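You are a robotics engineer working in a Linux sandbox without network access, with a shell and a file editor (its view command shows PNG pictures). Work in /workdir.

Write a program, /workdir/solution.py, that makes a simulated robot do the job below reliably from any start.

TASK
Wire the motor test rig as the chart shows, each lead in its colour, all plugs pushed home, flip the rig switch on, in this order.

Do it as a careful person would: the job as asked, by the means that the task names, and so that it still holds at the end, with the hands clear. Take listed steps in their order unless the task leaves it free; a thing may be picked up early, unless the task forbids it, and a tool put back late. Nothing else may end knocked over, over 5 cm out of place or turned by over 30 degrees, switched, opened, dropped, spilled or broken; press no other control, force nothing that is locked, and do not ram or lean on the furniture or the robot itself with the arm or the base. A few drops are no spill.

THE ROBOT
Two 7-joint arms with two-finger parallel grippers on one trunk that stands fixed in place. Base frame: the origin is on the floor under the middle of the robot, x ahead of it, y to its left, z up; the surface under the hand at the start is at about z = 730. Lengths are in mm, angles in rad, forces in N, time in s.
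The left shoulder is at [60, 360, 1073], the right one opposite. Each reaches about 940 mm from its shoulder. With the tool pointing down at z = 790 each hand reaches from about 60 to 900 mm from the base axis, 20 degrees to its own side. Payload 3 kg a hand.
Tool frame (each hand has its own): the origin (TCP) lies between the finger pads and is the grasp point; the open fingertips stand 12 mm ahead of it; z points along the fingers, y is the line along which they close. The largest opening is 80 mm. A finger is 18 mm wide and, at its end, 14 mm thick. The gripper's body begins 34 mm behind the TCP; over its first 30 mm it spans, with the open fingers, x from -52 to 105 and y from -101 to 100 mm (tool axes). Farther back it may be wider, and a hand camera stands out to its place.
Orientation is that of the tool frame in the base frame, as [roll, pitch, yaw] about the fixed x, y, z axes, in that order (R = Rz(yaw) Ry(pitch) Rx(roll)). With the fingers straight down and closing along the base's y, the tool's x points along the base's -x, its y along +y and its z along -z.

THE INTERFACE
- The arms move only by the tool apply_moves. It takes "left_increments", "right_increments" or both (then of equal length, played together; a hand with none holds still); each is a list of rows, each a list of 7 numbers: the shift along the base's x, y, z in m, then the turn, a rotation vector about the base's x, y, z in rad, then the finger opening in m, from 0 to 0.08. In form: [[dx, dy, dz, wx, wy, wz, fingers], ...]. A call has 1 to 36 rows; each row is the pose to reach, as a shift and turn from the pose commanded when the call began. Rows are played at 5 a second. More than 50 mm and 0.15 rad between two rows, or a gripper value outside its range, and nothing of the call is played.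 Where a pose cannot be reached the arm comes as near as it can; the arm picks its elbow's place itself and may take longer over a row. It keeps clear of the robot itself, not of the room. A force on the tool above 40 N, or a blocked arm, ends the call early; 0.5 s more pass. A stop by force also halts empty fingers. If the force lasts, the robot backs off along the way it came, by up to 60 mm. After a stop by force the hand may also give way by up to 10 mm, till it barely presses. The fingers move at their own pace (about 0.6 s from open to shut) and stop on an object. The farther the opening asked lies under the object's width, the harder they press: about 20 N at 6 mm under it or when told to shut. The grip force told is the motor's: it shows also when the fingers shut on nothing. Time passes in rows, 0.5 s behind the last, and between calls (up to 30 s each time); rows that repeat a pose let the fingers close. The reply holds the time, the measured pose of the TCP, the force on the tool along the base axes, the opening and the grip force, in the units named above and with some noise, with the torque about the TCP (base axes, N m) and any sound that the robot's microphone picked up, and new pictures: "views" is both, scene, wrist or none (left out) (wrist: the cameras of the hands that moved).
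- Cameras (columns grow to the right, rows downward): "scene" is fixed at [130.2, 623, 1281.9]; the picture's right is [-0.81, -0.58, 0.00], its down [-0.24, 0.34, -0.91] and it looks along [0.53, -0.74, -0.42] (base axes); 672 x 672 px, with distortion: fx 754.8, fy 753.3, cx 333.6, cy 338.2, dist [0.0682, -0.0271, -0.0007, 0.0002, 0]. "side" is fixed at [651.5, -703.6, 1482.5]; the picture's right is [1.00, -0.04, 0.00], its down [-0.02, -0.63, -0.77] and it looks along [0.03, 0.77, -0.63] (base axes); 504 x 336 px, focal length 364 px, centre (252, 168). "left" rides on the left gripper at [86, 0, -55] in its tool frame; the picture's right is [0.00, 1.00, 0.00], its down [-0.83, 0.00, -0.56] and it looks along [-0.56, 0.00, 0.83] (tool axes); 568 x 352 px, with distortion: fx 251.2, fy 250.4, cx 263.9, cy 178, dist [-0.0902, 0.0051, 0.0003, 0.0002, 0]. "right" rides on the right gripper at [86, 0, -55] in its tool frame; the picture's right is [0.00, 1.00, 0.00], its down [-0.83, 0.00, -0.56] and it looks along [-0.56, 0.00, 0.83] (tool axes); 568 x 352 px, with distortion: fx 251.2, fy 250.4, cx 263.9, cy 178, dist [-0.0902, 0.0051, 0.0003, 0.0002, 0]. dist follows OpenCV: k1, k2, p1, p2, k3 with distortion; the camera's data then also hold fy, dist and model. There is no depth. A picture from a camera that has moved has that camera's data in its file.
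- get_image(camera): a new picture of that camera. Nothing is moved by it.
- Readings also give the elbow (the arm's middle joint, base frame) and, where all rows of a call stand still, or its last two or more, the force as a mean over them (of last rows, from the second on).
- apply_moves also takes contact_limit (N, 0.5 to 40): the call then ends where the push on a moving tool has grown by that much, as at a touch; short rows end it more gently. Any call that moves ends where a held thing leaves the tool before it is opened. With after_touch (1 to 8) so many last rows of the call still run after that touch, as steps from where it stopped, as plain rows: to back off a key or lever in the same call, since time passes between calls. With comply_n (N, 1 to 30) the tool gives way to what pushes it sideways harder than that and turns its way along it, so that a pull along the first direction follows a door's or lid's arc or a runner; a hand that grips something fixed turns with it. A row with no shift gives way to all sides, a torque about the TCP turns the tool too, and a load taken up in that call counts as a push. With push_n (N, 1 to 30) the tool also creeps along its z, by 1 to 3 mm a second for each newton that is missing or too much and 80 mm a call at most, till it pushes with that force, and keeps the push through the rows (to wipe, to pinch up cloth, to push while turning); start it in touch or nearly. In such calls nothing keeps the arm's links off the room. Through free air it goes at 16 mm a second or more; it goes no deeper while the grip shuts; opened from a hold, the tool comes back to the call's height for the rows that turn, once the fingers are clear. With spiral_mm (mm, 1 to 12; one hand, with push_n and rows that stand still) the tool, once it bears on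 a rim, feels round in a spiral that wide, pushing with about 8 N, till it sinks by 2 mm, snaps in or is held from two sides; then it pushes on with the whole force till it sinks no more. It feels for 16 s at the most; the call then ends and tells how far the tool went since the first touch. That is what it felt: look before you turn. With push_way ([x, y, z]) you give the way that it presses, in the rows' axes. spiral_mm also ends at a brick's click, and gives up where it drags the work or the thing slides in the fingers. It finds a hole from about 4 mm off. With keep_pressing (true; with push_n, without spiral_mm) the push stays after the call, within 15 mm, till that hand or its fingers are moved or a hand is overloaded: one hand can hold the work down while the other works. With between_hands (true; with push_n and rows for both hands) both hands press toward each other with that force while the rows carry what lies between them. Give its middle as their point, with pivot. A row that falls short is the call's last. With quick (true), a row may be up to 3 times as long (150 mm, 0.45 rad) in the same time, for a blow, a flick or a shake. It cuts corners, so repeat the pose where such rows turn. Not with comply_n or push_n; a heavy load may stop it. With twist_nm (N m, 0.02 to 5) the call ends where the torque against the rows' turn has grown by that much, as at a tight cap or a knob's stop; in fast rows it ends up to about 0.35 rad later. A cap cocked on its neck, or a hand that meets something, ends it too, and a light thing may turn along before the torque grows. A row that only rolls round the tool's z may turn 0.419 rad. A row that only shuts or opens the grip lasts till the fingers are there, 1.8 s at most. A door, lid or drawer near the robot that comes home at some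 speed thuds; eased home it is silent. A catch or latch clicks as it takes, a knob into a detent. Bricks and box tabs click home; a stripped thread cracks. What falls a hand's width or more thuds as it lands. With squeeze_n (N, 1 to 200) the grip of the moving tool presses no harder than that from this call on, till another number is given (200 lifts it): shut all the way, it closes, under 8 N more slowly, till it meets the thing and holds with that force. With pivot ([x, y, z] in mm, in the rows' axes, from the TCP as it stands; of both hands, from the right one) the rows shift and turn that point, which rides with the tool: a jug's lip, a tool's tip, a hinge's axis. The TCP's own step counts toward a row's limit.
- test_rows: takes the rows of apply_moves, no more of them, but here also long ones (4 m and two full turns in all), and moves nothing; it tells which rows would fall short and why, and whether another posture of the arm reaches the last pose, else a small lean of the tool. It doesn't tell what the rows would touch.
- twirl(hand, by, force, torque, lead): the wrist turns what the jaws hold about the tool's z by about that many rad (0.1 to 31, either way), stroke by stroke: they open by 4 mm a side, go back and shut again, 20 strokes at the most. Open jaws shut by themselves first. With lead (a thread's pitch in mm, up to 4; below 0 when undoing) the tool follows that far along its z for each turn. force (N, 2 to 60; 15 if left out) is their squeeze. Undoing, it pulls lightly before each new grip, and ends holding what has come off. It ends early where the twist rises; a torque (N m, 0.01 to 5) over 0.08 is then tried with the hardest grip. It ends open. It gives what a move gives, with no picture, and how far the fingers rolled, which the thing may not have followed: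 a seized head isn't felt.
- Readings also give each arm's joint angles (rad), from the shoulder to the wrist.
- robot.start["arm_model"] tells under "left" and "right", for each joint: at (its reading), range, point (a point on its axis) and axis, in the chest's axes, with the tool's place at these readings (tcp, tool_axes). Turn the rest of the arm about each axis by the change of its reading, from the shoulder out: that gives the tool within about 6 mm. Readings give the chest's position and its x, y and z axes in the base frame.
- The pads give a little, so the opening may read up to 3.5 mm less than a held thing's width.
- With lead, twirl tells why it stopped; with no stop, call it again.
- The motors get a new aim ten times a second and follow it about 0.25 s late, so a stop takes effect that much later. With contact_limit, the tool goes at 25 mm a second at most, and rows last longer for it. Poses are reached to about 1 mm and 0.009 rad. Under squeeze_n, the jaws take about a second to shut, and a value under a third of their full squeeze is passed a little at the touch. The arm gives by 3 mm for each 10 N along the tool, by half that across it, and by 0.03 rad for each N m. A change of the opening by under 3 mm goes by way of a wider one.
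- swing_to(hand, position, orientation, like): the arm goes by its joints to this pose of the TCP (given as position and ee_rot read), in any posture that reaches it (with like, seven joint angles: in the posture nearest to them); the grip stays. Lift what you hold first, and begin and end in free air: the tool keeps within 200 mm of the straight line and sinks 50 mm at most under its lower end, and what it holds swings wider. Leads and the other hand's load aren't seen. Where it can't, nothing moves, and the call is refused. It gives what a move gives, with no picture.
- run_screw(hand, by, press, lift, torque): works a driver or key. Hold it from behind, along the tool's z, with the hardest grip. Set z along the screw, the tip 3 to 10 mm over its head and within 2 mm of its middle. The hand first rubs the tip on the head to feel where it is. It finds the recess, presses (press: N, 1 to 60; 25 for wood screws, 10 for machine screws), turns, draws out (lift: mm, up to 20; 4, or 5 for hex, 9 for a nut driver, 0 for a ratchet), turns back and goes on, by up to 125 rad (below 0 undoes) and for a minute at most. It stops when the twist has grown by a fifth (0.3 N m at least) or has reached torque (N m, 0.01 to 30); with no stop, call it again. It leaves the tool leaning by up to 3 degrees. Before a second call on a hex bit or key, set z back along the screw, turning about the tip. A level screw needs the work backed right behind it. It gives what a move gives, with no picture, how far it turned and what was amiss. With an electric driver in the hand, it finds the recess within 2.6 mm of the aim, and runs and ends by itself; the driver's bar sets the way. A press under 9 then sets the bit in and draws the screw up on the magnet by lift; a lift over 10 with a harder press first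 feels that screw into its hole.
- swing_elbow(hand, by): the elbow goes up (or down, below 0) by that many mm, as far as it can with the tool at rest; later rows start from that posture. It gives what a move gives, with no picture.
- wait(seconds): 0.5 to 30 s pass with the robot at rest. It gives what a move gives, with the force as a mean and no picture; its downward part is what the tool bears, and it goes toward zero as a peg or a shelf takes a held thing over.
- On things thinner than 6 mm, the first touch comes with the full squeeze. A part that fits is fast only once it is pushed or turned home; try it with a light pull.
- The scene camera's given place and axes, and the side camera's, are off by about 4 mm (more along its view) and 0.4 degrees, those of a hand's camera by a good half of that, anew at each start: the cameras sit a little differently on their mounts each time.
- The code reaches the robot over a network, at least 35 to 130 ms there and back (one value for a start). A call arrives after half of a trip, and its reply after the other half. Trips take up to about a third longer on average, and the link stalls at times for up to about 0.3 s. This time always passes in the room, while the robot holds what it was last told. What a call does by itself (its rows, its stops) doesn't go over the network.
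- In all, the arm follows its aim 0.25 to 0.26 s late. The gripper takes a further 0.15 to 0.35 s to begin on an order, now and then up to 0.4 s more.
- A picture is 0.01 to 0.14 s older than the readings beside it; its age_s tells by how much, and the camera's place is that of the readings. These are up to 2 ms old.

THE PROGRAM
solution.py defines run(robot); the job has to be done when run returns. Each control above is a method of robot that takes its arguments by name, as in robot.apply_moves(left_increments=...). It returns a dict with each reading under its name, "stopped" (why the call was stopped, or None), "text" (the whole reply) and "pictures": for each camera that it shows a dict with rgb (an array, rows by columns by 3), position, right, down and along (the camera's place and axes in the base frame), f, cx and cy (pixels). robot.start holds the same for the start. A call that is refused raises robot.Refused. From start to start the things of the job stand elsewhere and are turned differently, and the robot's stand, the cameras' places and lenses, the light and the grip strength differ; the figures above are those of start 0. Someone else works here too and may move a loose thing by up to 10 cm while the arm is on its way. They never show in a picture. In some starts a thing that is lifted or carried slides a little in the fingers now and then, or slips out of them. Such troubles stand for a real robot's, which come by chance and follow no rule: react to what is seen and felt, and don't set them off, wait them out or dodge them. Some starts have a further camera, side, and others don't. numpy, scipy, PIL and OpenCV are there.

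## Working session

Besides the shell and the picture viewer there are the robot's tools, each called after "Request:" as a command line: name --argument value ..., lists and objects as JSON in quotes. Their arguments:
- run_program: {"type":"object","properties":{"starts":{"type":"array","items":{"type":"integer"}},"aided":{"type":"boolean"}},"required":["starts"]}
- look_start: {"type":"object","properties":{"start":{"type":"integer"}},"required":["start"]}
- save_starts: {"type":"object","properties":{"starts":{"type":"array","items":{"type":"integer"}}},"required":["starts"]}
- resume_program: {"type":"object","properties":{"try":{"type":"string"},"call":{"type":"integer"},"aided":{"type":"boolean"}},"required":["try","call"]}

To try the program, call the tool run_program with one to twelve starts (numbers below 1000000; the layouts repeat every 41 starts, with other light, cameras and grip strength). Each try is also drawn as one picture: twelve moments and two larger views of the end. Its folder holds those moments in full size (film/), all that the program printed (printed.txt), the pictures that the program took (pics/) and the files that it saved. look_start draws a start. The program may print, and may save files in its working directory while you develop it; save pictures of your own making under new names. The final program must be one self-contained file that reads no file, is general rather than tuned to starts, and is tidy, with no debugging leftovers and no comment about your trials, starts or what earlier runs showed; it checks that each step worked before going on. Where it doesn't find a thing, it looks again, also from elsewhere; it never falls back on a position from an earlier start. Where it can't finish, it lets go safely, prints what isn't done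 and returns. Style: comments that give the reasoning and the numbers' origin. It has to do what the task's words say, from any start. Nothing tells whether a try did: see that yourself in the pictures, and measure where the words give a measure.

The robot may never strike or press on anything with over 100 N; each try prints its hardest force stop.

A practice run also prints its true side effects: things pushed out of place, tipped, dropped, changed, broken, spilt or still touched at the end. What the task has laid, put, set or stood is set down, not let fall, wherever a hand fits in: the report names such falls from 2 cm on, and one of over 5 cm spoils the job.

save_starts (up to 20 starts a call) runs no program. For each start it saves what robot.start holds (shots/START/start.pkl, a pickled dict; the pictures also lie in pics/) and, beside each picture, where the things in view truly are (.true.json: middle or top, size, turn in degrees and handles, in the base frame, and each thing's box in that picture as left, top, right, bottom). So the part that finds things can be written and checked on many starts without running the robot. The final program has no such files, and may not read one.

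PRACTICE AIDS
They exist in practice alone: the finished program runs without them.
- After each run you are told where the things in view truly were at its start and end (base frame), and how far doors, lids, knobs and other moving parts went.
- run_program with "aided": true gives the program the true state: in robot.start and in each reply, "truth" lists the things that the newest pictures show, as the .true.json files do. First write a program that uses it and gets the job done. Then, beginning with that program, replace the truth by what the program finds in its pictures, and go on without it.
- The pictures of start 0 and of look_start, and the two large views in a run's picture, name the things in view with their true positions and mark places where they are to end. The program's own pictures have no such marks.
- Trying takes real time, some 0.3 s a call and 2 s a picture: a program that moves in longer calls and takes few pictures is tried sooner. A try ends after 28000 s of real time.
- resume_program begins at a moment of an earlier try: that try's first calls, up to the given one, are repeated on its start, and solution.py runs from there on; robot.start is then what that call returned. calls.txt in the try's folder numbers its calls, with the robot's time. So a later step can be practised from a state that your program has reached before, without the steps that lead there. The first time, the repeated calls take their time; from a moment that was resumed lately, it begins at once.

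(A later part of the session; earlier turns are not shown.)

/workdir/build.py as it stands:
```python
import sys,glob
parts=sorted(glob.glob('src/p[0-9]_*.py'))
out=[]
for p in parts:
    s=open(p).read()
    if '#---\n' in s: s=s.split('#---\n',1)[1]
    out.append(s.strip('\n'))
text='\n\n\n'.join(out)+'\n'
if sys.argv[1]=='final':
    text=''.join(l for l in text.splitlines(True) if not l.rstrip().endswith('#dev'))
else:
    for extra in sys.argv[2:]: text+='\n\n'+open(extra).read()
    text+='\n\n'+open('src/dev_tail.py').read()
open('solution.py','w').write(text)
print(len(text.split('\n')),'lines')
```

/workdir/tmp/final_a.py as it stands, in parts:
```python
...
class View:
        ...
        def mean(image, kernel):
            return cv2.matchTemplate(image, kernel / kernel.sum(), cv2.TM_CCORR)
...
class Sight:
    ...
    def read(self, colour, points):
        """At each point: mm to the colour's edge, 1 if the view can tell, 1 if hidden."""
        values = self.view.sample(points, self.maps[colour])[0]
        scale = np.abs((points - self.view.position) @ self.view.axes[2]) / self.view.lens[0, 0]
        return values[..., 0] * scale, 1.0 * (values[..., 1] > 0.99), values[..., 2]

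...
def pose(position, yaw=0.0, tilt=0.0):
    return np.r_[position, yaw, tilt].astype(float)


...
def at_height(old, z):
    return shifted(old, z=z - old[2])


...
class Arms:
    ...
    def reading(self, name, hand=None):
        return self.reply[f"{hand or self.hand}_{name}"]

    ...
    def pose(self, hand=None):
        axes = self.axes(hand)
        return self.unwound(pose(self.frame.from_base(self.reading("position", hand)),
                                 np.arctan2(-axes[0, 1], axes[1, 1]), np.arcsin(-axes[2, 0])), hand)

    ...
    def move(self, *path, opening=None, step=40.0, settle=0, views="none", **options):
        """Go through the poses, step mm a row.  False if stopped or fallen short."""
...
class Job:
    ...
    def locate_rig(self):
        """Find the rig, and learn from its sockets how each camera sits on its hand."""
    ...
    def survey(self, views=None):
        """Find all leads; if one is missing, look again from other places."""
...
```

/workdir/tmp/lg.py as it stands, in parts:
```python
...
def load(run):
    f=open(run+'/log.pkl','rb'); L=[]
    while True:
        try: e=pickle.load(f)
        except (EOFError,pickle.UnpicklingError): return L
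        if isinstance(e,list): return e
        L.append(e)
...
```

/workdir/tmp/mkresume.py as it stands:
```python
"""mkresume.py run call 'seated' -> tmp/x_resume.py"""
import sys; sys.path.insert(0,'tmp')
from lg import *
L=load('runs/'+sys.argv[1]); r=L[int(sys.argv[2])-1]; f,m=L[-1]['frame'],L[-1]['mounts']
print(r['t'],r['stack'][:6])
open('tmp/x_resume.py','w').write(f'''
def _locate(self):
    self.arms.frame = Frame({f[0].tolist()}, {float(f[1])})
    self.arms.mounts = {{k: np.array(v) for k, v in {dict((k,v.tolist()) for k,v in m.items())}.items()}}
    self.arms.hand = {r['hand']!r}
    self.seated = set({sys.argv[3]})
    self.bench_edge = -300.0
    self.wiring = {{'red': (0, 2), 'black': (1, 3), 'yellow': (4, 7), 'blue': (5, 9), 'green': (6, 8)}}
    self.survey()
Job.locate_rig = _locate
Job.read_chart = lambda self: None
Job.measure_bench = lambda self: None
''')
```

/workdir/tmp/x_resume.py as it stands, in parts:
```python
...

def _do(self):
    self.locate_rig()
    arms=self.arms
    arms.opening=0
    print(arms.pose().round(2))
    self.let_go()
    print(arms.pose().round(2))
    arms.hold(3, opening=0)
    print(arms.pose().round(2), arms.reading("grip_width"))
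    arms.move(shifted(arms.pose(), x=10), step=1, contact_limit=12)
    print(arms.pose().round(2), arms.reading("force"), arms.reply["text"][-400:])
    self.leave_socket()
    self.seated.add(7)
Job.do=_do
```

Request:
run_program --starts '[40,91,92,93,94,95,96,97,98,99,100,101]' --aided false

```text
start 40: the program ran to its end; ended at 1069 s after 377 calls; force stops 0; side effects: none; picture: runs/022_start40/film.png
truly, at the start (base frame, mm): red test lead middle [383.0, 292.0, 733.0]; red test plug middle [481.0, 277.0, 736.0], turned 68.0 degrees; red test plug middle [464.0, 235.0, 736.0], turned 68.0 degrees; black test lead middle [350.0, 143.0, 733.0]; black test plug middle [448.0, 134.0, 736.0], turned 72.0 degrees; black test plug middle [434.0, 90.0, 736.0], turned 72.0 degrees; green test lead middle [440.0, 34.0, 733.0]; green test plug middle [525.0, 83.0, 736.0], turned 106.0 degrees; green test plug middle [538.0, 39.0, 736.0], turned 106.0 degrees; yellow test lead middle [356.0, -41.0, 733.0]; yellow test plug middle [450.0, -14.0, 736.0], turned 93.0 degrees; yellow test plug middle [452.0, -60.0, 736.0], turned 93.0 degrees; blue test lead middle [374.0, -164.0, 733.0]; blue test plug middle [469.0, -138.0, 736.0], turned 92.0 degrees; blue test plug middle [470.0, -184.0, 736.0], turned 92.0 degrees; rig switch middle [620.0, 207.0, 813.0], slid to 0.0 (shut 0.0, open 10.0)
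truly, at the end (base frame, mm): red test lead middle [473.0, 168.0, 759.0]; red test plug middle [562.0, 220.0, 783.0], turned 90.0 degrees; red test plug middle [562.0, 121.0, 783.0], turned 90.0 degrees; black test lead middle [472.0, 134.0, 761.0]; black test plug middle [562.0, 184.0, 783.0], turned 90.0 degrees; black test plug middle [562.0, 85.0, 783.0], turned 90.0 degrees; green test lead middle [473.0, -73.0, 759.0]; green test plug middle [562.0, -27.0, 783.0], turned 90.0 degrees; green test plug middle [563.0, -122.0, 783.0], turned 90.0 degrees; yellow test lead middle [477.0, -19.0, 759.0]; yellow test plug middle [562.0, 45.0, 783.0], turned 90.0 degrees; yellow test plug middle [563.0, -86.0, 783.0], turned 90.0 degrees; blue test lead middle [482.0, -72.0, 760.0]; blue test plug middle [562.0, 9.0, 783.0], turned 90.0 degrees; blue test plug middle [563.0, -158.0, 783.0], turned 90.0 degrees; rig switch middle [620.0, 197.0, 813.0], slid to 10.0 (shut 0.0, open 10.0)
truly, parts that move: rig switch slides from 0 (shut) to 10 (open) mm: 0 at the start, 0 to 10 on the way, 10 at the end
Done: all five leads are wired as the chart shows, and the rig is on.

start 91: the program ran to its end; ended at 1043 s after 378 calls; force stops 0; side effects: none; picture: runs/022_start91/film.png
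truly, at the start (base frame, mm): red test lead middle [625.0, 157.0, 733.0]; red test plug middle [693.0, 229.0, 736.0], turned 123.0 degrees; red test plug middle [718.0, 191.0, 736.0], turned 123.0 degrees; black test lead middle [587.0, 46.0, 733.0]; black test plug middle [667.0, 103.0, 736.0], turned 112.0 degrees; black test plug middle [684.0, 61.0, 736.0], turned 112.0 degrees; green test lead middle [547.0, -47.0, 733.0]; green test plug middle [635.0, -4.0, 736.0], turned 103.0 degrees; green test plug middle [645.0, -49.0, 736.0], turned 103.0 degrees; yellow test lead middle [530.0, -160.0, 733.0]; yellow test plug middle [608.0, -100.0, 736.0], turned 114.0 degrees; yellow test plug middle [626.0, -142.0, 736.0], turned 114.0 degrees; blue test lead middle [641.0, -189.0, 733.0]; blue test plug middle [740.0, -193.0, 736.0], turned 70.0 degrees; blue test plug middle [725.0, -237.0, 736.0], turned 70.0 degrees; rig switch middle [820.0, 157.0, 813.0], slid to 0.0 (shut 0.0, open 10.0)
truly, at the end (base frame, mm): red test lead middle [673.0, 119.0, 759.0]; red test plug middle [762.0, 170.0, 783.0], turned 90.0 degrees; red test plug middle [762.0, 71.0, 783.0], turned 90.0 degrees; black test lead middle [673.0, 82.0, 761.0]; black test plug middle [762.0, 134.0, 783.0], turned 90.0 degrees; black test plug middle [762.0, 35.0, 783.0], turned 90.0 degrees; green test lead middle [673.0, -123.0, 759.0]; green test plug middle [762.0, -77.0, 783.0], turned 90.0 degrees; green test plug middle [763.0, -172.0, 783.0], turned 90.0 degrees; yellow test lead middle [677.0, -71.0, 759.0]; yellow test plug middle [762.0, -5.0, 783.0], turned 90.0 degrees; yellow test plug middle [762.0, -136.0, 783.0], turned 90.0 degrees; blue test lead middle [682.0, -124.0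, 759.0]; blue test plug middle [762.0, -41.0, 783.0], turned 90.0 degrees; blue test plug middle [763.0, -208.0, 783.0], turned 90.0 degrees; rig switch middle [820.0, 147.0, 813.0], slid to 10.0 (shut 0.0, open 10.0)
truly, parts that move: rig switch slides from 0 (shut) to 10 (open) mm: 0 at the start, 0 to 10 on the way, 10 at the end
Done: all five leads are wired as the chart shows, and the rig is on.

start 92: the program ran to its end; ended at 1145 s after 409 calls; force stops 0; side effects: none; picture: runs/022_start92/film.png
truly, at the start (base frame, mm): red test lead middle [541.0, 169.0, 733.0]; red test plug middle [621.0, 227.0, 736.0], turned 112.0 degrees; red test plug middle [638.0, 184.0, 736.0], turned 112.0 degrees; black test lead middle [542.0, 79.0, 733.0]; black test plug middle [641.0, 80.0, 736.0], turned 77.0 degrees; black test plug middle [631.0, 35.0, 736.0], turned 77.0 degrees; green test lead middle [468.0, -4.0, 733.0]; green test plug middle [566.0, 10.0, 736.0], turned 85.0 degrees; green test plug middle [561.0, -36.0, 736.0], turned 85.0 degrees; yellow test lead middle [515.0, -131.0, 733.0]; yellow test plug middle [604.0, -91.0, 736.0], turned 101.0 degrees; yellow test plug middle [613.0, -136.0, 736.0], turned 101.0 degrees; blue test lead middle [443.0, -237.0, 733.0]; blue test plug middle [514.0, -170.0, 736.0], turned 120.0 degrees; blue test plug middle [537.0, -210.0, 736.0], turned 120.0 degrees; rig switch middle [720.0, 157.0, 813.0], slid to 0.0 (shut 0.0, open 10.0)
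truly, at the end (base frame, mm): red test lead middle [573.0, 119.0, 759.0]; red test plug middle [662.0, 170.0, 783.0], turned 90.0 degrees; red test plug middle [662.0, 71.0, 783.0], turned 90.0 degrees; black test lead middle [573.0, 83.0, 760.0]; black test plug middle [662.0, 134.0, 783.0], turned 90.0 degrees; black test plug middle [662.0, 35.0, 783.0], turned 90.0 degrees; green test lead middle [573.0, -122.0, 759.0]; green test plug middle [663.0, -77.0, 783.0], turned 90.0 degrees; green test plug middle [663.0, -172.0, 783.0], turned 90.0 degrees; yellow test lead middle [575.0, -68.0, 762.0]; yellow test plug middle [662.0, -5.0, 783.0], turned 90.0 degrees; yellow test plug middle [663.0, -136.0, 783.0], turned 90.0 degrees; blue test lead middle [582.0, -120.0, 763.0]; blue test plug middle [662.0, -208.0, 783.0], turned -90.0 degrees; blue test plug middle [662.0, -41.0, 783.0], turned -90.0 degrees; rig switch middle [720.0, 147.0, 813.0], slid to 10.0 (shut 0.0, open 10.0)
truly, parts that move: rig switch slides from 0 (shut) to 10 (open) mm: 0 at the start, 0 to 10 on the way, 10 at the end
Done: all five leads are wired as the chart shows, and the rig is on.

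start 93: the program ran to its end; ended at 1041 s after 373 calls; force stops 0; side effects: none; picture: runs/022_start93/film.png
truly, at the start (base frame, mm): red test lead middle [590.0, 294.0, 733.0]; red test plug middle [664.0, 358.0, 736.0], turned 117.0 degrees; red test plug middle [685.0, 317.0, 736.0], turned 117.0 degrees; black test lead middle [499.0, 170.0, 733.0]; black test plug middle [585.0, 219.0, 736.0], turned 106.0 degrees; black test plug middle [598.0, 175.0, 736.0], turned 106.0 degrees; green test lead middle [587.0, 108.0, 733.0]; green test plug middle [685.0, 117.0, 736.0], turned 82.0 degrees; green test plug middle [679.0, 72.0, 736.0], turned 82.0 degrees; yellow test lead middle [478.0, 19.0, 733.0]; yellow test plug middle [577.0, 18.0, 736.0], turned 76.0 degrees; yellow test plug middle [565.0, -27.0, 736.0], turned 76.0 degrees; blue test lead middle [586.0, -32.0, 733.0]; blue test plug middle [681.0, -7.0, 736.0], turned 91.0 degrees; blue test plug middle [682.0, -53.0, 736.0], turned 91.0 degrees; rig switch middle [770.0, 257.0, 813.0], slid to 0.0 (shut 0.0, open 10.0)
truly, at the end (base frame, mm): red test lead middle [623.0, 218.0, 758.0]; red test plug middle [712.0, 270.0, 783.0], turned 90.0 degrees; red test plug middle [712.0, 171.0, 783.0], turned 90.0 degrees; black test lead middle [623.0, 182.0, 760.0]; black test plug middle [712.0, 234.0, 783.0], turned 90.0 degrees; black test plug middle [712.0, 135.0, 783.0], turned 90.0 degrees; green test lead middle [623.0, -22.0, 759.0]; green test plug middle [712.0, 23.0, 783.0], turned 90.0 degrees; green test plug middle [712.0, -72.0, 783.0], turned 90.0 degrees; yellow test lead middle [625.0, 31.0, 764.0]; yellow test plug middle [712.0, 95.0,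 783.0], turned 90.0 degrees; yellow test plug middle [712.0, -36.0, 783.0], turned 90.0 degrees; blue test lead middle [630.0, -23.0, 764.0]; blue test plug middle [712.0, 59.0, 783.0], turned 90.0 degrees; blue test plug middle [713.0, -108.0, 783.0], turned 90.0 degrees; rig switch middle [770.0, 247.0, 813.0], slid to 10.0 (shut 0.0, open 10.0)
truly, parts that move: rig switch slides from 0 (shut) to 10 (open) mm: 0 at the start, 0 to 10 on the way, 10 at the end
Done: all five leads are wired as the chart shows, and the rig is on.

start 94: the program ran to its end; ended at 1283 s after 455 calls; force stops 0; side effects: none; picture: runs/022_start94/film.png
truly, at the start (base frame, mm): red test lead middle [695.0, 243.0, 733.0]; red test plug middle [797.0, 238.0, 736.0], turned 62.0 degrees; red test plug middle [775.0, 197.0, 736.0], turned 62.0 degrees; black test lead middle [622.0, 120.0, 733.0]; black test plug middle [721.0, 119.0, 736.0], turned 76.0 degrees; black test plug middle [709.0, 74.0, 736.0], turned 76.0 degrees; green test lead middle [640.0, -76.0, 733.0]; green test plug middle [728.0, -30.0, 736.0], turned 104.0 degrees; green test plug middle [739.0, -75.0, 736.0], turned 104.0 degrees; yellow test lead middle [505.0, -162.0, 733.0]; yellow test plug middle [596.0, -126.0, 736.0], turned 98.0 degrees; yellow test plug middle [602.0, -172.0, 736.0], turned 98.0 degrees; blue test lead middle [645.0, -228.0, 733.0]; blue test plug middle [734.0, -270.0, 736.0], turned 51.0 degrees; blue test plug middle [705.0, -306.0, 736.0], turned 51.0 degrees; rig switch middle [820.0, 107.0, 813.0], slid to 0.0 (shut 0.0, open 10.0)
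truly, at the end (base frame, mm): red test lead middle [674.0, 62.0, 760.0]; red test plug middle [762.0, 120.0, 783.0], turned 90.0 degrees; red test plug middle [762.0, 21.0, 783.0], turned 90.0 degrees; black test lead middle [673.0, 32.0, 760.0]; black test plug middle [762.0, 84.0, 783.0], turned 90.0 degrees; black test plug middle [762.0, -15.0, 783.0], turned 90.0 degrees; green test lead middle [673.0, -173.0, 759.0]; green test plug middle [762.0, -127.0, 783.0], turned 90.0 degrees; green test plug middle [762.0, -222.0, 783.0], turned 90.0 degrees; yellow test lead middle [675.0, -118.0, 762.0]; yellow test plug middle [762.0, -55.0, 783.0], turned 90.0 degrees; yellow test plug middle [762.0, -186.0, 783.0], turned 90.0 degrees; blue test lead middle [681.0, -172.0, 760.0]; blue test plug middle [762.0, -91.0, 783.0], turned 90.0 degrees; blue test plug middle [762.0, -258.0, 783.0], turned 90.0 degrees; rig switch middle [820.0, 97.0, 813.0], slid to 10.0 (shut 0.0, open 10.0)
truly, parts that move: rig switch slides from 0 (shut) to 10 (open) mm: 0 at the start, 0 to 10 on the way, 10 at the end
Done: all five leads are wired as the chart shows, and the rig is on.

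start 95: the program ran to its end; ended at 1266 s after 440 calls; force stops 2, the hardest at 40 N; side effects: none; picture: runs/022_start95/film.png
truly, at the start (base frame, mm): red test lead middle [554.0, 188.0, 734.0]; red test plug middle [616.0, 257.0, 736.0], turned -30.0 degrees; red test plug middle [639.0, 221.0, 737.0], turned -80.0 degrees; black test lead middle [538.0, 211.0, 735.0]; black test plug middle [618.0, 172.0, 737.0], turned -113.0 degrees; black test plug middle [587.0, 125.0, 736.0], turned -150.0 degrees; green test lead middle [449.0, 40.0, 733.0]; green test plug middle [545.0, 64.0, 736.0], turned 91.0 degrees; green test plug middle [545.0, 18.0, 736.0], turned 91.0 degrees; yellow test lead middle [540.0, -69.0, 733.0]; yellow test plug middle [632.0, -103.0, 736.0], turned 56.0 degrees; yellow test plug middle [606.0, -141.0, 736.0], turned 56.0 degrees; blue test lead middle [418.0, -121.0, 733.0]; blue test plug middle [516.0, -120.0, 736.0], turned 78.0 degrees; blue test plug middle [506.0, -165.0, 736.0], turned 78.0 degrees; rig switch middle [720.0, 157.0, 813.0], slid to 0.0 (shut 0.0, open 10.0)
truly, at the end (base frame, mm): red test lead middle [573.0, 117.0, 763.0]; red test plug middle [662.0, 71.0, 783.0], turned -90.0 degrees; red test plug middle [662.0, 170.0, 783.0], turned -89.0 degrees; black test lead middle [574.0, 82.0, 762.0]; black test plug middle [662.0, 35.0, 783.0], turned -90.0 degrees; black test plug middle [662.0, 134.0, 783.0], turned -90.0 degrees; green test lead middle [573.0, -123.0, 759.0]; green test plug middle [662.0, -77.0, 783.0], turned 90.0 degrees; green test plug middle [662.0, -172.0, 783.0], turned 90.0 degrees; yellow test lead middle [575.0, -71.0, 764.0]; yellow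 test plug middle [662.0, -5.0, 783.0], turned 90.0 degrees; yellow test plug middle [662.0, -136.0, 783.0], turned 90.0 degrees; blue test lead middle [580.0, -122.0, 764.0]; blue test plug middle [662.0, -41.0, 783.0], turned 90.0 degrees; blue test plug middle [662.0, -208.0, 783.0], turned 90.0 degrees; rig switch middle [720.0, 147.0, 813.0], slid to 10.0 (shut 0.0, open 10.0)
truly, parts that move: rig switch slides from 0 (shut) to 10 (open) mm: 0 at the start, 0 to 10 on the way, 10 at the end
Done: all five leads are wired as the chart shows, and the rig is on.

start 96: the program ran to its end; ended at 1127 s after 393 calls; force stops 0; side effects: none; picture: runs/022_start96/film.png
truly, at the start (base frame, mm): red test lead middle [537.0, 77.0, 733.0]; red test plug middle [629.0, 111.0, 736.0], turned 97.0 degrees; red test plug middle [635.0, 66.0, 736.0], turned 97.0 degrees; black test lead middle [506.0, -52.0, 734.0]; black test plug middle [586.0, -1.0, 736.0], turned 107.0 degrees; black test plug middle [603.0, -31.0, 736.0], turned 111.0 degrees; green test lead middle [525.0, -84.0, 734.0]; green test plug middle [622.0, -102.0, 736.0], turned 68.0 degrees; green test plug middle [604.0, -144.0, 736.0], turned 66.0 degrees; yellow test lead middle [587.0, -150.0, 733.0]; yellow test plug middle [683.0, -128.0, 736.0], turned 90.0 degrees; yellow test plug middle [683.0, -174.0, 736.0], turned 90.0 degrees; blue test lead middle [476.0, -271.0, 733.0]; blue test plug middle [558.0, -218.0, 736.0], turned 110.0 degrees; blue test plug middle [573.0, -261.0, 736.0], turned 110.0 degrees; rig switch middle [770.0, 57.0, 813.0], slid to 0.0 (shut 0.0, open 10.0)
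truly, at the end (base frame, mm): red test lead middle [623.0, 19.0, 759.0]; red test plug middle [712.0, 70.0, 783.0], turned 90.0 degrees; red test plug middle [712.0, -29.0, 783.0], turned 90.0 degrees; black test lead middle [623.0, -18.0, 761.0]; black test plug middle [712.0, 34.0, 783.0], turned 90.0 degrees; black test plug middle [712.0, -65.0, 783.0], turned 90.0 degrees; green test lead middle [623.0, -229.0, 760.0]; green test plug middle [712.0, -177.0, 783.0], turned 90.0 degrees; green test plug middle [712.0, -272.0, 783.0], turned 90.0 degrees; yellow test lead middle [627.0, -168.0, 759.0]; yellow test plug middle [712.0, -105.0, 783.0], turned 90.0 degrees; yellow test plug middle [713.0, -236.0, 783.0], turned 90.0 degrees; blue test lead middle [632.0, -224.0, 759.0]; blue test plug middle [712.0, -141.0, 783.0], turned 90.0 degrees; blue test plug middle [712.0, -308.0, 783.0], turned 90.0 degrees; rig switch middle [770.0, 47.0, 813.0], slid to 10.0 (shut 0.0, open 10.0)
truly, parts that move: rig switch slides from 0 (shut) to 10 (open) mm: 0 at the start, 0 to 10 on the way, 10 at the end
Done: all five leads are wired as the chart shows, and the rig is on.

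start 97: the program ran to its end; ended at 1060 s after 390 calls; force stops 1, the hardest at 40 N; side effects: none; picture: runs/022_start97/film.png
truly, at the start (base frame, mm): red test lead middle [497.0, 189.0, 733.0]; red test plug middle [595.0, 187.0, 736.0], turned 75.0 degrees; red test plug middle [583.0, 142.0, 736.0], turned 75.0 degrees; black test lead middle [461.0, 75.0, 733.0]; black test plug middle [559.0, 83.0, 736.0], turned 81.0 degrees; black test plug middle [552.0, 38.0, 736.0], turned 81.0 degrees; green test lead middle [536.0, 18.0, 734.0]; green test plug middle [626.0, 54.0, 736.0], turned 101.0 degrees; green test plug middle [634.0, 8.0, 736.0], turned 101.0 degrees; yellow test lead middle [487.0, -48.0, 733.0]; yellow test plug middle [581.0, -23.0, 736.0], turned 91.0 degrees; yellow test plug middle [583.0, -69.0, 736.0], turned 91.0 degrees; blue test lead middle [445.0, -232.0, 733.0]; blue test plug middle [526.0, -176.0, 736.0], turned 112.0 degrees; blue test plug middle [542.0, -219.0, 736.0], turned 112.0 degrees; rig switch middle [720.0, 157.0, 813.0], slid to 0.0 (shut 0.0, open 10.0)
truly, at the end (base frame, mm): red test lead middle [573.0, 118.0, 759.0]; red test plug middle [662.0, 170.0, 783.0], turned 90.0 degrees; red test plug middle [662.0, 71.0, 783.0], turned 90.0 degrees; black test lead middle [573.0, 84.0, 760.0]; black test plug middle [662.0, 134.0, 783.0], turned 90.0 degrees; black test plug middle [662.0, 35.0, 783.0], turned 90.0 degrees; green test lead middle [573.0, -119.0, 760.0]; green test plug middle [663.0, -77.0, 783.0], turned 90.0 degrees; green test plug middle [663.0, -172.0, 783.0], turned 90.0 degrees; yellow test lead middle [576.0, -68.0, 759.0]; yellow test plug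 middle [662.0, -5.0, 783.0], turned 90.0 degrees; yellow test plug middle [663.0, -136.0, 783.0], turned 90.0 degrees; blue test lead middle [582.0, -119.0, 762.0]; blue test plug middle [663.0, -208.0, 783.0], turned -90.0 degrees; blue test plug middle [662.0, -41.0, 783.0], turned -90.0 degrees; rig switch middle [720.0, 147.0, 813.0], slid to 10.0 (shut 0.0, open 10.0)
truly, parts that move: rig switch slides from 0 (shut) to 10 (open) mm: 0 at the start, 0 to 10 on the way, 10 at the end
Done: all five leads are wired as the chart shows, and the rig is on.

start 98: the program ran to its end; ended at 1122 s after 394 calls; force stops 0; side effects: none; picture: runs/022_start98/film.png
truly, at the start (base frame, mm): red test lead middle [508.0, 126.0, 733.0]; red test plug middle [599.0, 162.0, 736.0], turned 98.0 degrees; red test plug middle [606.0, 116.0, 736.0], turned 98.0 degrees; black test lead middle [527.0, 12.0, 733.0]; black test plug middle [623.0, 35.0, 736.0], turned 90.0 degrees; black test plug middle [623.0, -11.0, 736.0], turned 90.0 degrees; green test lead middle [469.0, -122.0, 733.0]; green test plug middle [548.0, -63.0, 736.0], turned 113.0 degrees; green test plug middle [566.0, -105.0, 736.0], turned 114.0 degrees; yellow test lead middle [378.0, -104.0, 733.0]; yellow test plug middle [479.0, -70.0, 736.0], turned 99.0 degrees; yellow test plug middle [467.0, -139.0, 736.0], turned 87.0 degrees; blue test lead middle [432.0, -279.0, 733.0]; blue test plug middle [526.0, -251.0, 736.0], turned 93.0 degrees; blue test plug middle [528.0, -297.0, 736.0], turned 93.0 degrees; rig switch middle [720.0, 107.0, 813.0], slid to 0.0 (shut 0.0, open 10.0)
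truly, at the end (base frame, mm): red test lead middle [573.0, 70.0, 759.0]; red test plug middle [662.0, 120.0, 783.0], turned 90.0 degrees; red test plug middle [662.0, 21.0, 783.0], turned 90.0 degrees; black test lead middle [572.0, 33.0, 761.0]; black test plug middle [662.0, 84.0, 783.0], turned 90.0 degrees; black test plug middle [662.0, -15.0, 783.0], turned 90.0 degrees; green test lead middle [573.0, -172.0, 759.0]; green test plug middle [662.0, -127.0, 783.0], turned 90.0 degrees; green test plug middle [663.0, -222.0, 783.0], turned 90.0 degrees; yellow test lead middle [577.0, -114.0, 760.0]; yellow test plug middle [662.0, -55.0, 783.0], turned 90.0 degrees; yellow test plug middle [663.0, -186.0, 783.0], turned 90.0 degrees; blue test lead middle [583.0, -168.0, 759.0]; blue test plug middle [663.0, -91.0, 783.0], turned 90.0 degrees; blue test plug middle [663.0, -258.0, 783.0], turned 90.0 degrees; rig switch middle [720.0, 97.0, 813.0], slid to 10.0 (shut 0.0, open 10.0)
truly, parts that move: rig switch slides from 0 (shut) to 10 (open) mm: 0 at the start, 0 to 10 on the way, 10 at the end
Done: all five leads are wired as the chart shows, and the rig is on.

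start 99: the program ran to its end; ended at 991 s after 362 calls; force stops 0; side effects: none; picture: runs/022_start99/film.png
truly, at the start (base frame, mm): red test lead middle [458.0, 349.0, 733.0]; red test plug middle [553.0, 323.0, 736.0], turned 61.0 degrees; red test plug middle [531.0, 282.0, 736.0], turned 61.0 degrees; black test lead middle [490.0, 211.0, 733.0]; black test plug middle [589.0, 207.0, 736.0], turned 75.0 degrees; black test plug middle [577.0, 163.0, 736.0], turned 75.0 degrees; green test lead middle [435.0, 39.0, 733.0]; green test plug middle [506.0, 108.0, 736.0], turned 121.0 degrees; green test plug middle [529.0, 69.0, 736.0], turned 121.0 degrees; yellow test lead middle [489.0, -19.0, 733.0]; yellow test plug middle [581.0, 13.0, 736.0], turned 95.0 degrees; yellow test plug middle [586.0, -33.0, 736.0], turned 95.0 degrees; blue test lead middle [476.0, -116.0, 733.0]; blue test plug middle [572.0, -97.0, 736.0], turned 88.0 degrees; blue test plug middle [570.0, -143.0, 736.0], turned 88.0 degrees; rig switch middle [670.0, 257.0, 813.0], slid to 0.0 (shut 0.0, open 10.0)
truly, at the end (base frame, mm): red test lead middle [523.0, 218.0, 759.0]; red test plug middle [612.0, 270.0, 783.0], turned 90.0 degrees; red test plug middle [612.0, 171.0, 783.0], turned 90.0 degrees; black test lead middle [523.0, 184.0, 760.0]; black test plug middle [612.0, 234.0, 783.0], turned 90.0 degrees; black test plug middle [612.0, 135.0, 783.0], turned 90.0 degrees; green test lead middle [523.0, -24.0, 759.0]; green test plug middle [612.0, 23.0, 783.0], turned 90.0 degrees; green test plug middle [612.0, -72.0, 783.0], turned 90.0 degrees; yellow test lead middle [527.0, 31.0, 758.0]; yellow test plug middle [612.0, 95.0,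 783.0], turned 90.0 degrees; yellow test plug middle [612.0, -36.0, 783.0], turned 90.0 degrees; blue test lead middle [532.0, -23.0, 759.0]; blue test plug middle [612.0, 59.0, 783.0], turned 90.0 degrees; blue test plug middle [613.0, -108.0, 783.0], turned 90.0 degrees; rig switch middle [670.0, 247.0, 813.0], slid to 10.0 (shut 0.0, open 10.0)
truly, parts that move: rig switch slides from 0 (shut) to 10 (open) mm: 0 at the start, 0 to 10 on the way, 10 at the end
Done: all five leads are wired as the chart shows, and the rig is on.

start 100: the program ran to its end; ended at 963 s after 351 calls; force stops 0; side effects: none; picture: runs/022_start100/film.png
truly, at the start (base frame, mm): red test lead middle [569.0, 246.0, 733.0]; red test plug middle [663.0, 219.0, 736.0], turned 60.0 degrees; red test plug middle [641.0, 179.0, 736.0], turned 60.0 degrees; black test lead middle [526.0, 6.0, 733.0]; black test plug middle [603.0, 52.0, 736.0], turned 123.0 degrees; black test plug middle [628.0, 14.0, 736.0], turned 123.0 degrees; green test lead middle [477.0, -45.0, 733.0]; green test plug middle [575.0, -32.0, 736.0], turned 84.0 degrees; green test plug middle [571.0, -78.0, 736.0], turned 84.0 degrees; yellow test lead middle [584.0, -128.0, 733.0]; yellow test plug middle [660.0, -67.0, 736.0], turned 115.0 degrees; yellow test plug middle [680.0, -108.0, 736.0], turned 115.0 degrees; blue test lead middle [564.0, -196.0, 733.0]; blue test plug middle [654.0, -157.0, 736.0], turned 100.0 degrees; blue test plug middle [662.0, -202.0, 736.0], turned 100.0 degrees; rig switch middle [770.0, 107.0, 813.0], slid to 0.0 (shut 0.0, open 10.0)
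truly, at the end (base frame, mm): red test lead middle [624.0, 70.0, 759.0]; red test plug middle [712.0, 120.0, 783.0], turned 90.0 degrees; red test plug middle [712.0, 21.0, 783.0], turned 90.0 degrees; black test lead middle [624.0, 45.0, 761.0]; black test plug middle [712.0, 84.0, 783.0], turned 90.0 degrees; black test plug middle [712.0, -15.0, 783.0], turned 90.0 degrees; green test lead middle [623.0, -173.0, 759.0]; green test plug middle [712.0, -127.0, 783.0], turned 90.0 degrees; green test plug middle [712.0, -222.0, 783.0], turned 90.0 degrees; yellow test lead middle [627.0, -119.0, 758.0]; yellow test plug middle [712.0, -55.0, 783.0], turned 90.0 degrees; yellow test plug middle [712.0, -186.0, 783.0], turned 90.0 degrees; blue test lead middle [632.0, -172.0, 758.0]; blue test plug middle [712.0, -91.0, 783.0], turned 90.0 degrees; blue test plug middle [712.0, -258.0, 783.0], turned 90.0 degrees; rig switch middle [770.0, 97.0, 813.0], slid to 10.0 (shut 0.0, open 10.0)
truly, parts that move: rig switch slides from 0 (shut) to 10 (open) mm: 0 at the start, 0 to 10 on the way, 10 at the end
Done: all five leads are wired as the chart shows, and the rig is on.

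start 101: the program ran to its end; ended at 1068 s after 387 calls; force stops 0; side effects: none; picture: runs/022_start101/film.png
truly, at the start (base frame, mm): red test lead middle [547.0, 143.0, 733.0]; red test plug middle [645.0, 145.0, 736.0], turned 77.0 degrees; red test plug middle [635.0, 100.0, 736.0], turned 77.0 degrees; black test lead middle [591.0, 68.0, 733.0]; black test plug middle [689.0, 54.0, 736.0], turned 69.0 degrees; black test plug middle [672.0, 11.0, 736.0], turned 69.0 degrees; green test lead middle [543.0, -30.0, 733.0]; green test plug middle [642.0, -29.0, 736.0], turned 77.0 degrees; green test plug middle [632.0, -73.0, 736.0], turned 77.0 degrees; yellow test lead middle [488.0, -151.0, 733.0]; yellow test plug middle [580.0, -117.0, 736.0], turned 97.0 degrees; yellow test plug middle [586.0, -162.0, 736.0], turned 97.0 degrees; blue test lead middle [602.0, -308.0, 733.0]; blue test plug middle [690.0, -265.0, 736.0], turned 103.0 degrees; blue test plug middle [700.0, -310.0, 736.0], turned 103.0 degrees; rig switch middle [770.0, 107.0, 813.0], slid to 0.0 (shut 0.0, open 10.0)
truly, at the end (base frame, mm): red test lead middle [623.0, 68.0, 759.0]; red test plug middle [712.0, 120.0, 783.0], turned 90.0 degrees; red test plug middle [712.0, 21.0, 783.0], turned 90.0 degrees; black test lead middle [623.0, 33.0, 760.0]; black test plug middle [712.0, 84.0, 783.0], turned 90.0 degrees; black test plug middle [712.0, -15.0, 783.0], turned 90.0 degrees; green test lead middle [623.0, -173.0, 759.0]; green test plug middle [713.0, -127.0, 783.0], turned 90.0 degrees; green test plug middle [713.0, -222.0, 783.0], turned 90.0 degrees; yellow test lead middle [627.0, -120.0, 759.0]; yellow test plug middle [713.0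, -55.0, 783.0], turned 90.0 degrees; yellow test plug middle [713.0, -186.0, 783.0], turned 90.0 degrees; blue test lead middle [632.0, -173.0, 760.0]; blue test plug middle [712.0, -91.0, 783.0], turned 90.0 degrees; blue test plug middle [713.0, -258.0, 783.0], turned 90.0 degrees; rig switch middle [770.0, 97.0, 813.0], slid to 10.0 (shut 0.0, open 10.0)
truly, parts that move: rig switch slides from 0 (shut) to 10 (open) mm: 0 at the start, 0 to 10 on the way, 10 at the end
Done: all five leads are wired as the chart shows, and the rig is on.
```

```bash
cd /workdir; md5sum solution.py runs/022_start40/solution.py; head -c 900 runs/022_start95/calls.txt; echo; echo ...; for s in 95 97; do echo == $s; grep -n "passed its limit" -B2 -A2 runs/022_start$s/calls.txt | cut -c1-330; done; ls runs/022_start40/film runs/022_start40/pics | tr '\n' ' ' | cut -c1-900
```

```text
dfd52ef37c61dcd18a622f654e28e28d  solution.py
dfd52ef37c61dcd18a622f654e28e28d  runs/022_start40/solution.py
1 3.2 s apply_moves
2 6.0 s apply_moves
3 10.4 s apply_moves
4 12.3 s apply_moves
5 15.7 s apply_moves
6 18.0 s apply_moves
7 20.2 s apply_moves
8 22.9 s apply_moves
9 27.1 s apply_moves
10 30.9 s apply_moves
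11 33.1 s apply_moves
12 35.4 s apply_moves
13 38.0 s apply_moves
14 42.4 s apply_moves
15 44.2 s apply_moves
16 47.2 s apply_moves
17 49.2 s apply_moves
18 51.3 s apply_moves
19 53.3 s apply_moves
20 55.4 s apply_moves
21 57.4 s apply_moves
22 59.4 s apply_moves
23 63.7 s apply_moves
24 67.1 s apply_moves
25 69.1 s apply_moves
26 71.2 s apply_moves
27 74.4 s apply_moves
28 77.9 s apply_moves
29 80.1 s apply_moves
30 109.7 s apply_moves
31 112.9 s apply_moves
32 117.3 s apply_moves
33 121.2 s apply_moves
34 122.2 s apply_moves
35 123.4 s apply_moves
36 125.1 s apply_moves
37 126.5 s apply_moves
38 137.7 s apply_moves
39 142.6 s apply_moves
40 146.8 s apply_moves
41 149.7 s apply_mov
...
== 95
== 97
runs/022_start40/film: 00_0s.png 01_27s.png 02_69s.png 03_114s.png 04_173s.png 05_218s.png 06_339s.png 07_424s.png 08_592s.png 09_741s.png 10_966s.png 11_1069s.png  runs/022_start40/pics: 000_left.json 000_left.png 000_right.json 000_right.png 000_scene.json 000_scene.png 000_side.json 000_side.png 004_left.json 004_left.png 005_left.json 005_left.png 007_left.json 007_left.png 008_left.json 008_left.png 010_left.json 010_left.png 011_left.json 011_left.png 014_right.json 014_right.png 015_right.json 015_right.png 017_right.json 017_right.png 018_right.json 018_right.png 019_right.json 019_right.png 021_right.json 021_right.png 022_right.json 022_right.png 023_right.json 023_right.png 025_right.json 025_right.png 026_right.json 026_right.png 027_right.json 027_right.png 029_right.json 029_right.png 030_right.json 030_right.png 033_left.json 033_left.png 034_left.json 034_left.png 036_lef
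```

```bash
cd /workdir; cat runs/022_start40/pics/033_left.json | tr -d ' \n' | cut -c1-700; echo; cat > tmp/seq.py <<'E'
"""Steps of a run without a log, from the camera places of its pictures."""
import sys,glob,json,os,numpy as np
C=np.array([[0,1,0],[-0.83,0,-0.56],[-0.56,0,0.83]]); u,_,vt=np.linalg.svd(C); C=u@vt
for run in sorted(glob.glob(f'runs/{sys.argv[1]}_start*')):
    seq=[]
    for f in sorted(glob.glob(run+'/pics/*_left.json')+glob.glob(run+'/pics/*_right.json')):
        j=json.load(open(f)); n=int(os.path.basename(f)[:3])
        if n==0: continue
        A=np.array([j['right'],j['down'],j['along']]).T@C
        tcp=np.array(j['position'])-A@[86,0,-55]; z=tcp[2]-730; tilt=np.arcsin(-A[2,0])
        k=None
        if z<97 and abs(tilt+0.3)<0.03: k='H'
        elif z<135 and abs(tilt-0.17)<0.03 and n>29: k='p'
        elif z<135 and abs(tilt)<0.03 and n>29: k='c'
        if k: seq.append((k,n))
    s=''.join(k for k,_ in seq)
    print(run[5:],s,'held',s.count('H'),'plug looks',s.count('p'),'cable looks',s.count('c'),
          [n for (k,n),(k2,_) in zip(seq,seq[1:]+[('e',0)]) if k=='p' and k2!='H'])
E
python tmp/seq.py 021; python tmp/seq.py 022
```

```text
{"position":[470.9,204.0,963.4],"right":[-0.0033,1.0,-0.001],"down":[0.9685,0.0034,0.2487],"along":[0.2487,-0.0001,-0.9685],"f":251.2,"cx":263.9,"cy":178.0,"fy":250.4,"dist":[-0.0902,0.0051,0.0003,0.0002,0],"model":"radial","age_s":0.033}

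021_start77 cpHpHcpHpHcpHpHcpHpHcpHpH held 10 plug looks 10 cable looks 5 []
021_start78 pHpHpHcpHpHcpHpHcpHpHcpHpH held 11 plug looks 11 cable looks 4 []
021_start79 ccpHpHccpHpHcpHpHcpHpHcpHpH held 10 plug looks 10 cable looks 7 []
021_start80 cpHpHcpHpHcpHpHccpHpHcpHpH held 10 plug looks 10 cable looks 6 []
021_start82 pHpHcpHpHpHcpHpHccpHpHcpHpH held 11 plug looks 11 cable looks 5 []
021_start83 pHpHcpHpHcpHpHcccpHpHcpHpH held 10 plug looks 10 cable looks 6 []
021_start84 cpHpHcpHpHpHcpHpHcpHpHcpHpH held 11 plug looks 11 cable looks 5 []
021_start85 cpHpHcpHpHcpHpHcpHpHpHcpHpH held 11 plug looks 11 cable looks 5 []
021_start86 cpHpHcpHpHcpHpHccpHpHcpHpH held 10 plug looks 10 cable looks 6 []
021_start87 cpHpHcpHpHccpHpHcpHpHcpHpH held 10 plug looks 10 cable looks 6 []
021_start88 pHpHcpHpHcpHpHcpHpHcpHpH held 10 plug looks 10 cable looks 4 []
021_start90 cpHpHcpHpHpHcpHpHccpHpHcpHpH held 11 plug looks 11 cable looks 6 []
022_start100 pHpHcpHpHcpHpHcpHpHcpHpH held 10 plug looks 10 cable looks 4 []
022_start101 cpHpHcpHpHcpHpHcpHpHcpHpH held 10 plug looks 10 cable looks 5 []
022_start40 pHpHcpHpHcpHpHcpHpHcpHpH held 10 plug looks 10 cable looks 4 []
022_start91 cpHpHcpHpHcpHpHcpHpHcpHpH held 10 plug looks 10 cable looks 5 []
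022_start92 cpHpHcpHpHccpHpHcpHpHcpHpH held 10 plug looks 10 cable looks 6 []
022_start93 cpHpHcpHpHcpHpHcpHpHcpHpH held 10 plug looks 10 cable looks 5 []
022_start94 ccpHpHcpHpHcpHpHpHccpHpHcpHpH held 11 plug looks 11 cable looks 7 []
022_start95 cpHpHccpHpHcpHpHccpHpHcpHpH held 10 plug looks 10 cable looks 7 []
022_start96 pHpHcpHpHcpHpHccpHpHcpHpH held 10 plug looks 10 cable looks 5 []
022_start97 cpHpHcpHpHcpHpHcpHpHcpHpH held 10 plug looks 10 cable looks 5 []
022_start98 pHpHccpHpHcpHpHcpHpHcpHpH held 10 plug looks 10 cable looks 5 []
022_start99 pHpHcpHpHcpHpHcpHpHcpHpH held 10 plug looks 10 cable looks 4 []
```

```bash
cd /workdir; python - <<'E'
from PIL import Image
import glob
a=Image.open('runs/022_start40/pics/021_right.png').convert('RGB'); b=Image.open('runs/022_start40/pics/022_right.png').convert('RGB')
fs=sorted(glob.glob('runs/022_start40/pics/*.png'))[-6:]
print(fs)
ims=[a,b,Image.open(fs[1]).convert('RGB'),Image.open(fs[-1]).convert('RGB')]
o=Image.new('RGB',(1136,704))
for i,m in enumerate(ims): o.paste(m,(568*(i%2),352*(i//2)))
o.save('tmp/a.png')
E
```

```text
['runs/022_start40/pics/411_right.png', 'runs/022_start40/pics/412_right.png', 'runs/022_start40/pics/413_right.png', 'runs/022_start40/pics/414_right.png', 'runs/022_start40/pics/416_right.png', 'runs/022_start40/pics/426_left.png']
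```

View /workdir/tmp/a.png

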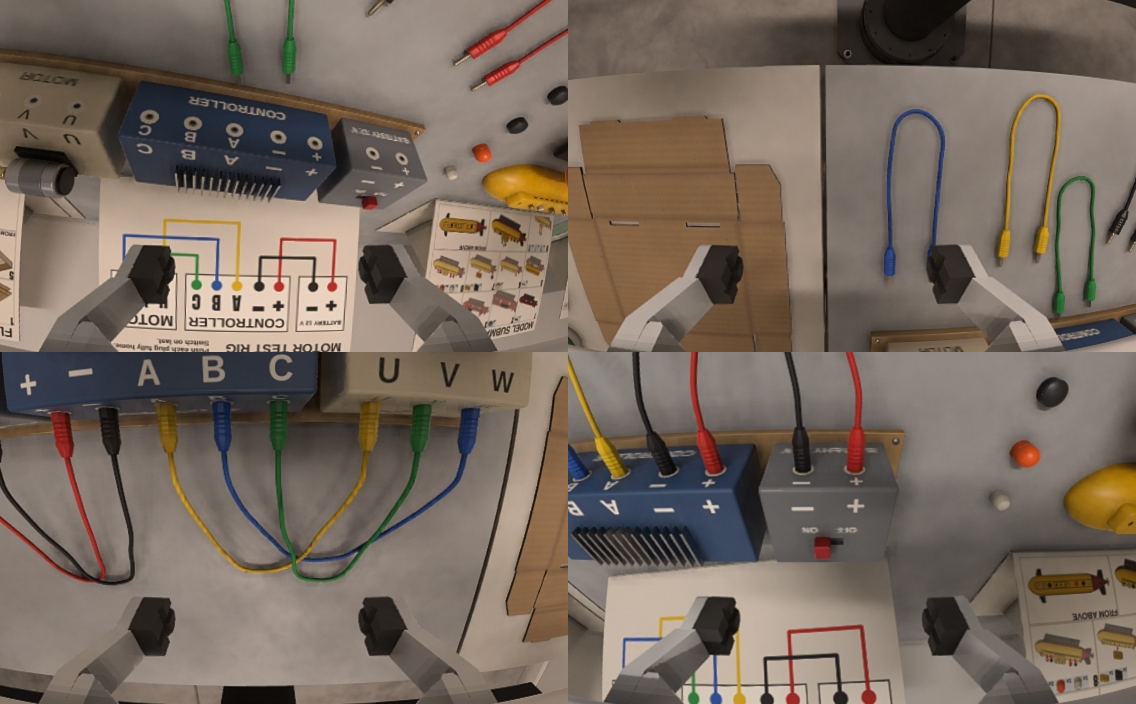

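```bash
cd /workdir; cat > solution.py <<'E'
def run(robot):
    s = robot.start
    print(s["t"], s["left_position"], s["right_position"], s["left_grip_width"], s["right_grip_width"], s["stopped"])
E
sed -n 26,32p runs/022_start97/calls.txt
```

```text
26 72.5 s apply_moves
27 74.5 s apply_moves
28 76.5 s apply_moves
29 78.5 s apply_moves
30 80.4 s apply_moves
31 84.6 s apply_moves
32 88.1 s apply_moves
```

Request:
resume_program --try "022_start95" --call 220

```text
start 95: the program ran to its end; ended at 668 s after 0 calls; force stops 1, the hardest at 40 N; side effects: rig yellow lead a is still touched; picture: runs/023_start95/film.png
truly, at the start (base frame, mm): red test lead middle [554.0, 188.0, 734.0]; red test plug middle [616.0, 257.0, 736.0], turned -30.0 degrees; red test plug middle [639.0, 221.0, 737.0], turned -80.0 degrees; black test lead middle [538.0, 211.0, 735.0]; black test plug middle [618.0, 172.0, 737.0], turned -113.0 degrees; black test plug middle [587.0, 125.0, 736.0], turned -150.0 degrees; green test lead middle [449.0, 40.0, 733.0]; green test plug middle [545.0, 64.0, 736.0], turned 91.0 degrees; green test plug middle [545.0, 18.0, 736.0], turned 91.0 degrees; yellow test lead middle [540.0, -69.0, 733.0]; yellow test plug middle [632.0, -103.0, 736.0], turned 56.0 degrees; yellow test plug middle [606.0, -141.0, 736.0], turned 56.0 degrees; blue test lead middle [418.0, -121.0, 733.0]; blue test plug middle [516.0, -120.0, 736.0], turned 78.0 degrees; blue test plug middle [506.0, -165.0, 736.0], turned 78.0 degrees; rig switch middle [720.0, 157.0, 813.0], slid to 0.0 (shut 0.0, open 10.0)
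truly, at the end (base frame, mm): red test lead middle [554.0, 188.0, 734.0]; red test plug middle [616.0, 257.0, 736.0], turned -30.0 degrees; red test plug middle [639.0, 221.0, 737.0], turned -80.0 degrees; black test lead middle [538.0, 211.0, 735.0]; black test plug middle [618.0, 172.0, 737.0], turned -113.0 degrees; black test plug middle [587.0, 125.0, 736.0], turned -150.0 degrees; green test lead middle [573.0, -123.0, 759.0]; green test plug middle [662.0, -77.0, 783.0], turned 90.0 degrees; green test plug middle [662.0, -172.0, 783.0], turned 90.0 degrees; yellow test lead middle [454.0, -76.0, 767.0]; yellow test plug middle [539.0, -6.0, 809.0], turned 90.0 degrees; yellow test plug middle [490.0, -209.0, 736.0], turned 23.0 degrees; blue test lead middle [580.0, -122.0, 764.0]; blue test plug middle [662.0, -41.0, 783.0], turned 90.0 degrees; blue test plug middle [662.0, -208.0, 783.0], turned 90.0 degrees; rig switch middle [720.0, 157.0, 813.0], slid to 0.0 (shut 0.0, open 10.0)
truly, parts that move: rig switch slides from 0 (shut) to 10 (open) mm: 0 at the start, 0 to 0 on the way, 0 at the end
667.8 [432.3, 541.0, 1033.8] [537.1, -5.8, 819.5] 80.0 10.1 None
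```

```bash
cd /workdir; cp tmp/final_a.py solution.py; ls runs | tail -2; ls runs/023*; wc -l runs/023*/calls.txt
```

```text
022_start99
023_start95
calls.txt
film
film.png
pics
printed.txt
solution.py
220 runs/023_start95/calls.txt
```

```bash
cd /workdir; python tmp/mkresume.py 021_start88 28 "[]"; python - <<'E'
s=open('/workdir/tmp/x_resume.py').read()
s=s.replace("    self.survey()\n","")
s+='''
def _do(self):
    self.locate_rig()
    arms=self.arms
    arms.opening=14
    rng=np.random.default_rng(0)
    home=arms.pose()
    out={}
    for n in range(40):
        for step in (1,0.5,0.25):
            goal=pose([home[0]+rng.uniform(-8,8),home[1]+rng.uniform(-8,8),10.5],rng.uniform(-0.2,0.2))
            arms.move(at_height(goal,15.7),step=5)
            arms.move(goal,step=step,contact_limit=15,settle=1)
            st=arms.reply["stopped"] or ""
            out.setdefault(step,[]).append(("F" if "passed" in st else "c" if st else "-",round(arms.pose()[2],1),arms.reading("force")[2]))
            arms.move(at_height(arms.pose(),18),step=5)
    import builtins
    for k,v in out.items(): print(k,"".join(x[0] for x in v),np.mean([x[1] for x in v]).round(2),np.mean([x[2] for x in v]).round(2))
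Job.do=_do
'''
open('/workdir/tmp/x_resume.py','w').write(s)
E
python build.py dev tmp/x_resume.py
```

```text
77.8 ['play', 'move', 'measure_bench', 'do', 'run', 'run']
1802 lines
```

Request:
resume_program --try "021_start88" --call 28

```text
start 88: the program ran to its end; ended at 840 s after 362 calls; force stops 3, the hardest at 40 N; side effects: none; picture: runs/024_start88/film.png
truly, at the start (base frame, mm): red test lead middle [515.0, 316.0, 733.0]; red test plug middle [605.0, 356.0, 736.0], turned 100.0 degrees; red test plug middle [613.0, 310.0, 736.0], turned 100.0 degrees; black test lead middle [484.0, 209.0, 733.0]; black test plug middle [582.0, 217.0, 736.0], turned 82.0 degrees; black test plug middle [575.0, 172.0, 736.0], turned 82.0 degrees; green test lead middle [533.0, 56.0, 733.0]; green test plug middle [610.0, 118.0, 736.0], turned 115.0 degrees; green test plug middle [630.0, 76.0, 736.0], turned 115.0 degrees; yellow test lead middle [432.0, -56.0, 733.0]; yellow test plug middle [507.0, 6.0, 736.0], turned 116.0 degrees; yellow test plug middle [528.0, -35.0, 736.0], turned 116.0 degrees; blue test lead middle [490.0, -116.0, 733.0]; blue test plug middle [582.0, -84.0, 736.0], turned 96.0 degrees; blue test plug middle [587.0, -130.0, 736.0], turned 96.0 degrees; rig switch middle [720.0, 257.0, 813.0], slid to 0.0 (shut 0.0, open 10.0)
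truly, at the end (base frame, mm): red test lead middle [515.0, 316.0, 733.0]; red test plug middle [605.0, 356.0, 736.0], turned 100.0 degrees; red test plug middle [613.0, 310.0, 736.0], turned 100.0 degrees; black test lead middle [484.0, 209.0, 733.0]; black test plug middle [582.0, 217.0, 736.0], turned 82.0 degrees; black test plug middle [575.0, 172.0, 736.0], turned 82.0 degrees; green test lead middle [533.0, 56.0, 733.0]; green test plug middle [610.0, 118.0, 736.0], turned 115.0 degrees; green test plug middle [630.0, 76.0, 736.0], turned 115.0 degrees; yellow test lead middle [432.0, -56.0, 733.0]; yellow test plug middle [507.0, 6.0, 736.0], turned 116.0 degrees; yellow test plug middle [528.0, -35.0, 736.0], turned 116.0 degrees; blue test lead middle [490.0, -116.0, 733.0]; blue test plug middle [582.0, -84.0, 736.0], turned 96.0 degrees; blue test plug middle [587.0, -130.0, 736.0], turned 96.0 degrees; rig switch middle [720.0, 257.0, 813.0], slid to 0.0 (shut 0.0, open 10.0)
truly, parts that move: rig switch slides from 0 (shut) to 10 (open) mm: 0 at the start, 0 to 0 on the way, 0 at the end
0.25 ----F----------------------------------- 11.95 4.06
Not done: no plug is home in battery +, battery -, controller +, controller -, A, B, C, U, V, W; the rig isn't switched on.
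```

```bash
cd /workdir; cp tmp/final_a.py solution.py; cat runs/024*/dev.txt
```

```text
  FORCE 166.3 ['move', '_do', 'run', 'run'] stopped in row 11 (left hand): the force on the tool passed its limit at 40 N (the reading
  FORCE 173.2 ['move', '_do', 'run', 'run'] stopped in row 21 (left hand): the force on the tool passed its limit at 40 N (the reading
  FORCE 822.4 ['move', '_do', 'run', 'run'] stopped in row 10 (left hand): the force on the tool passed its limit at 40 N (the reading
1 ---------------------------------------- 11.93 4.25
0.5 ----F----------------------------------F 11.9 3.95
0.25 ----F----------------------------------- 11.95 4.06
Not done: no plug is home in battery +, battery -, controller +, controller -, A, B, C, U, V, W; the rig isn't switched on.
```

```bash
cd /workdir; md5sum solution.py runs/022_start40/solution.py
```

```text
dfd52ef37c61dcd18a622f654e28e28d  solution.py
dfd52ef37c61dcd18a622f654e28e28d  runs/022_start40/solution.py
```

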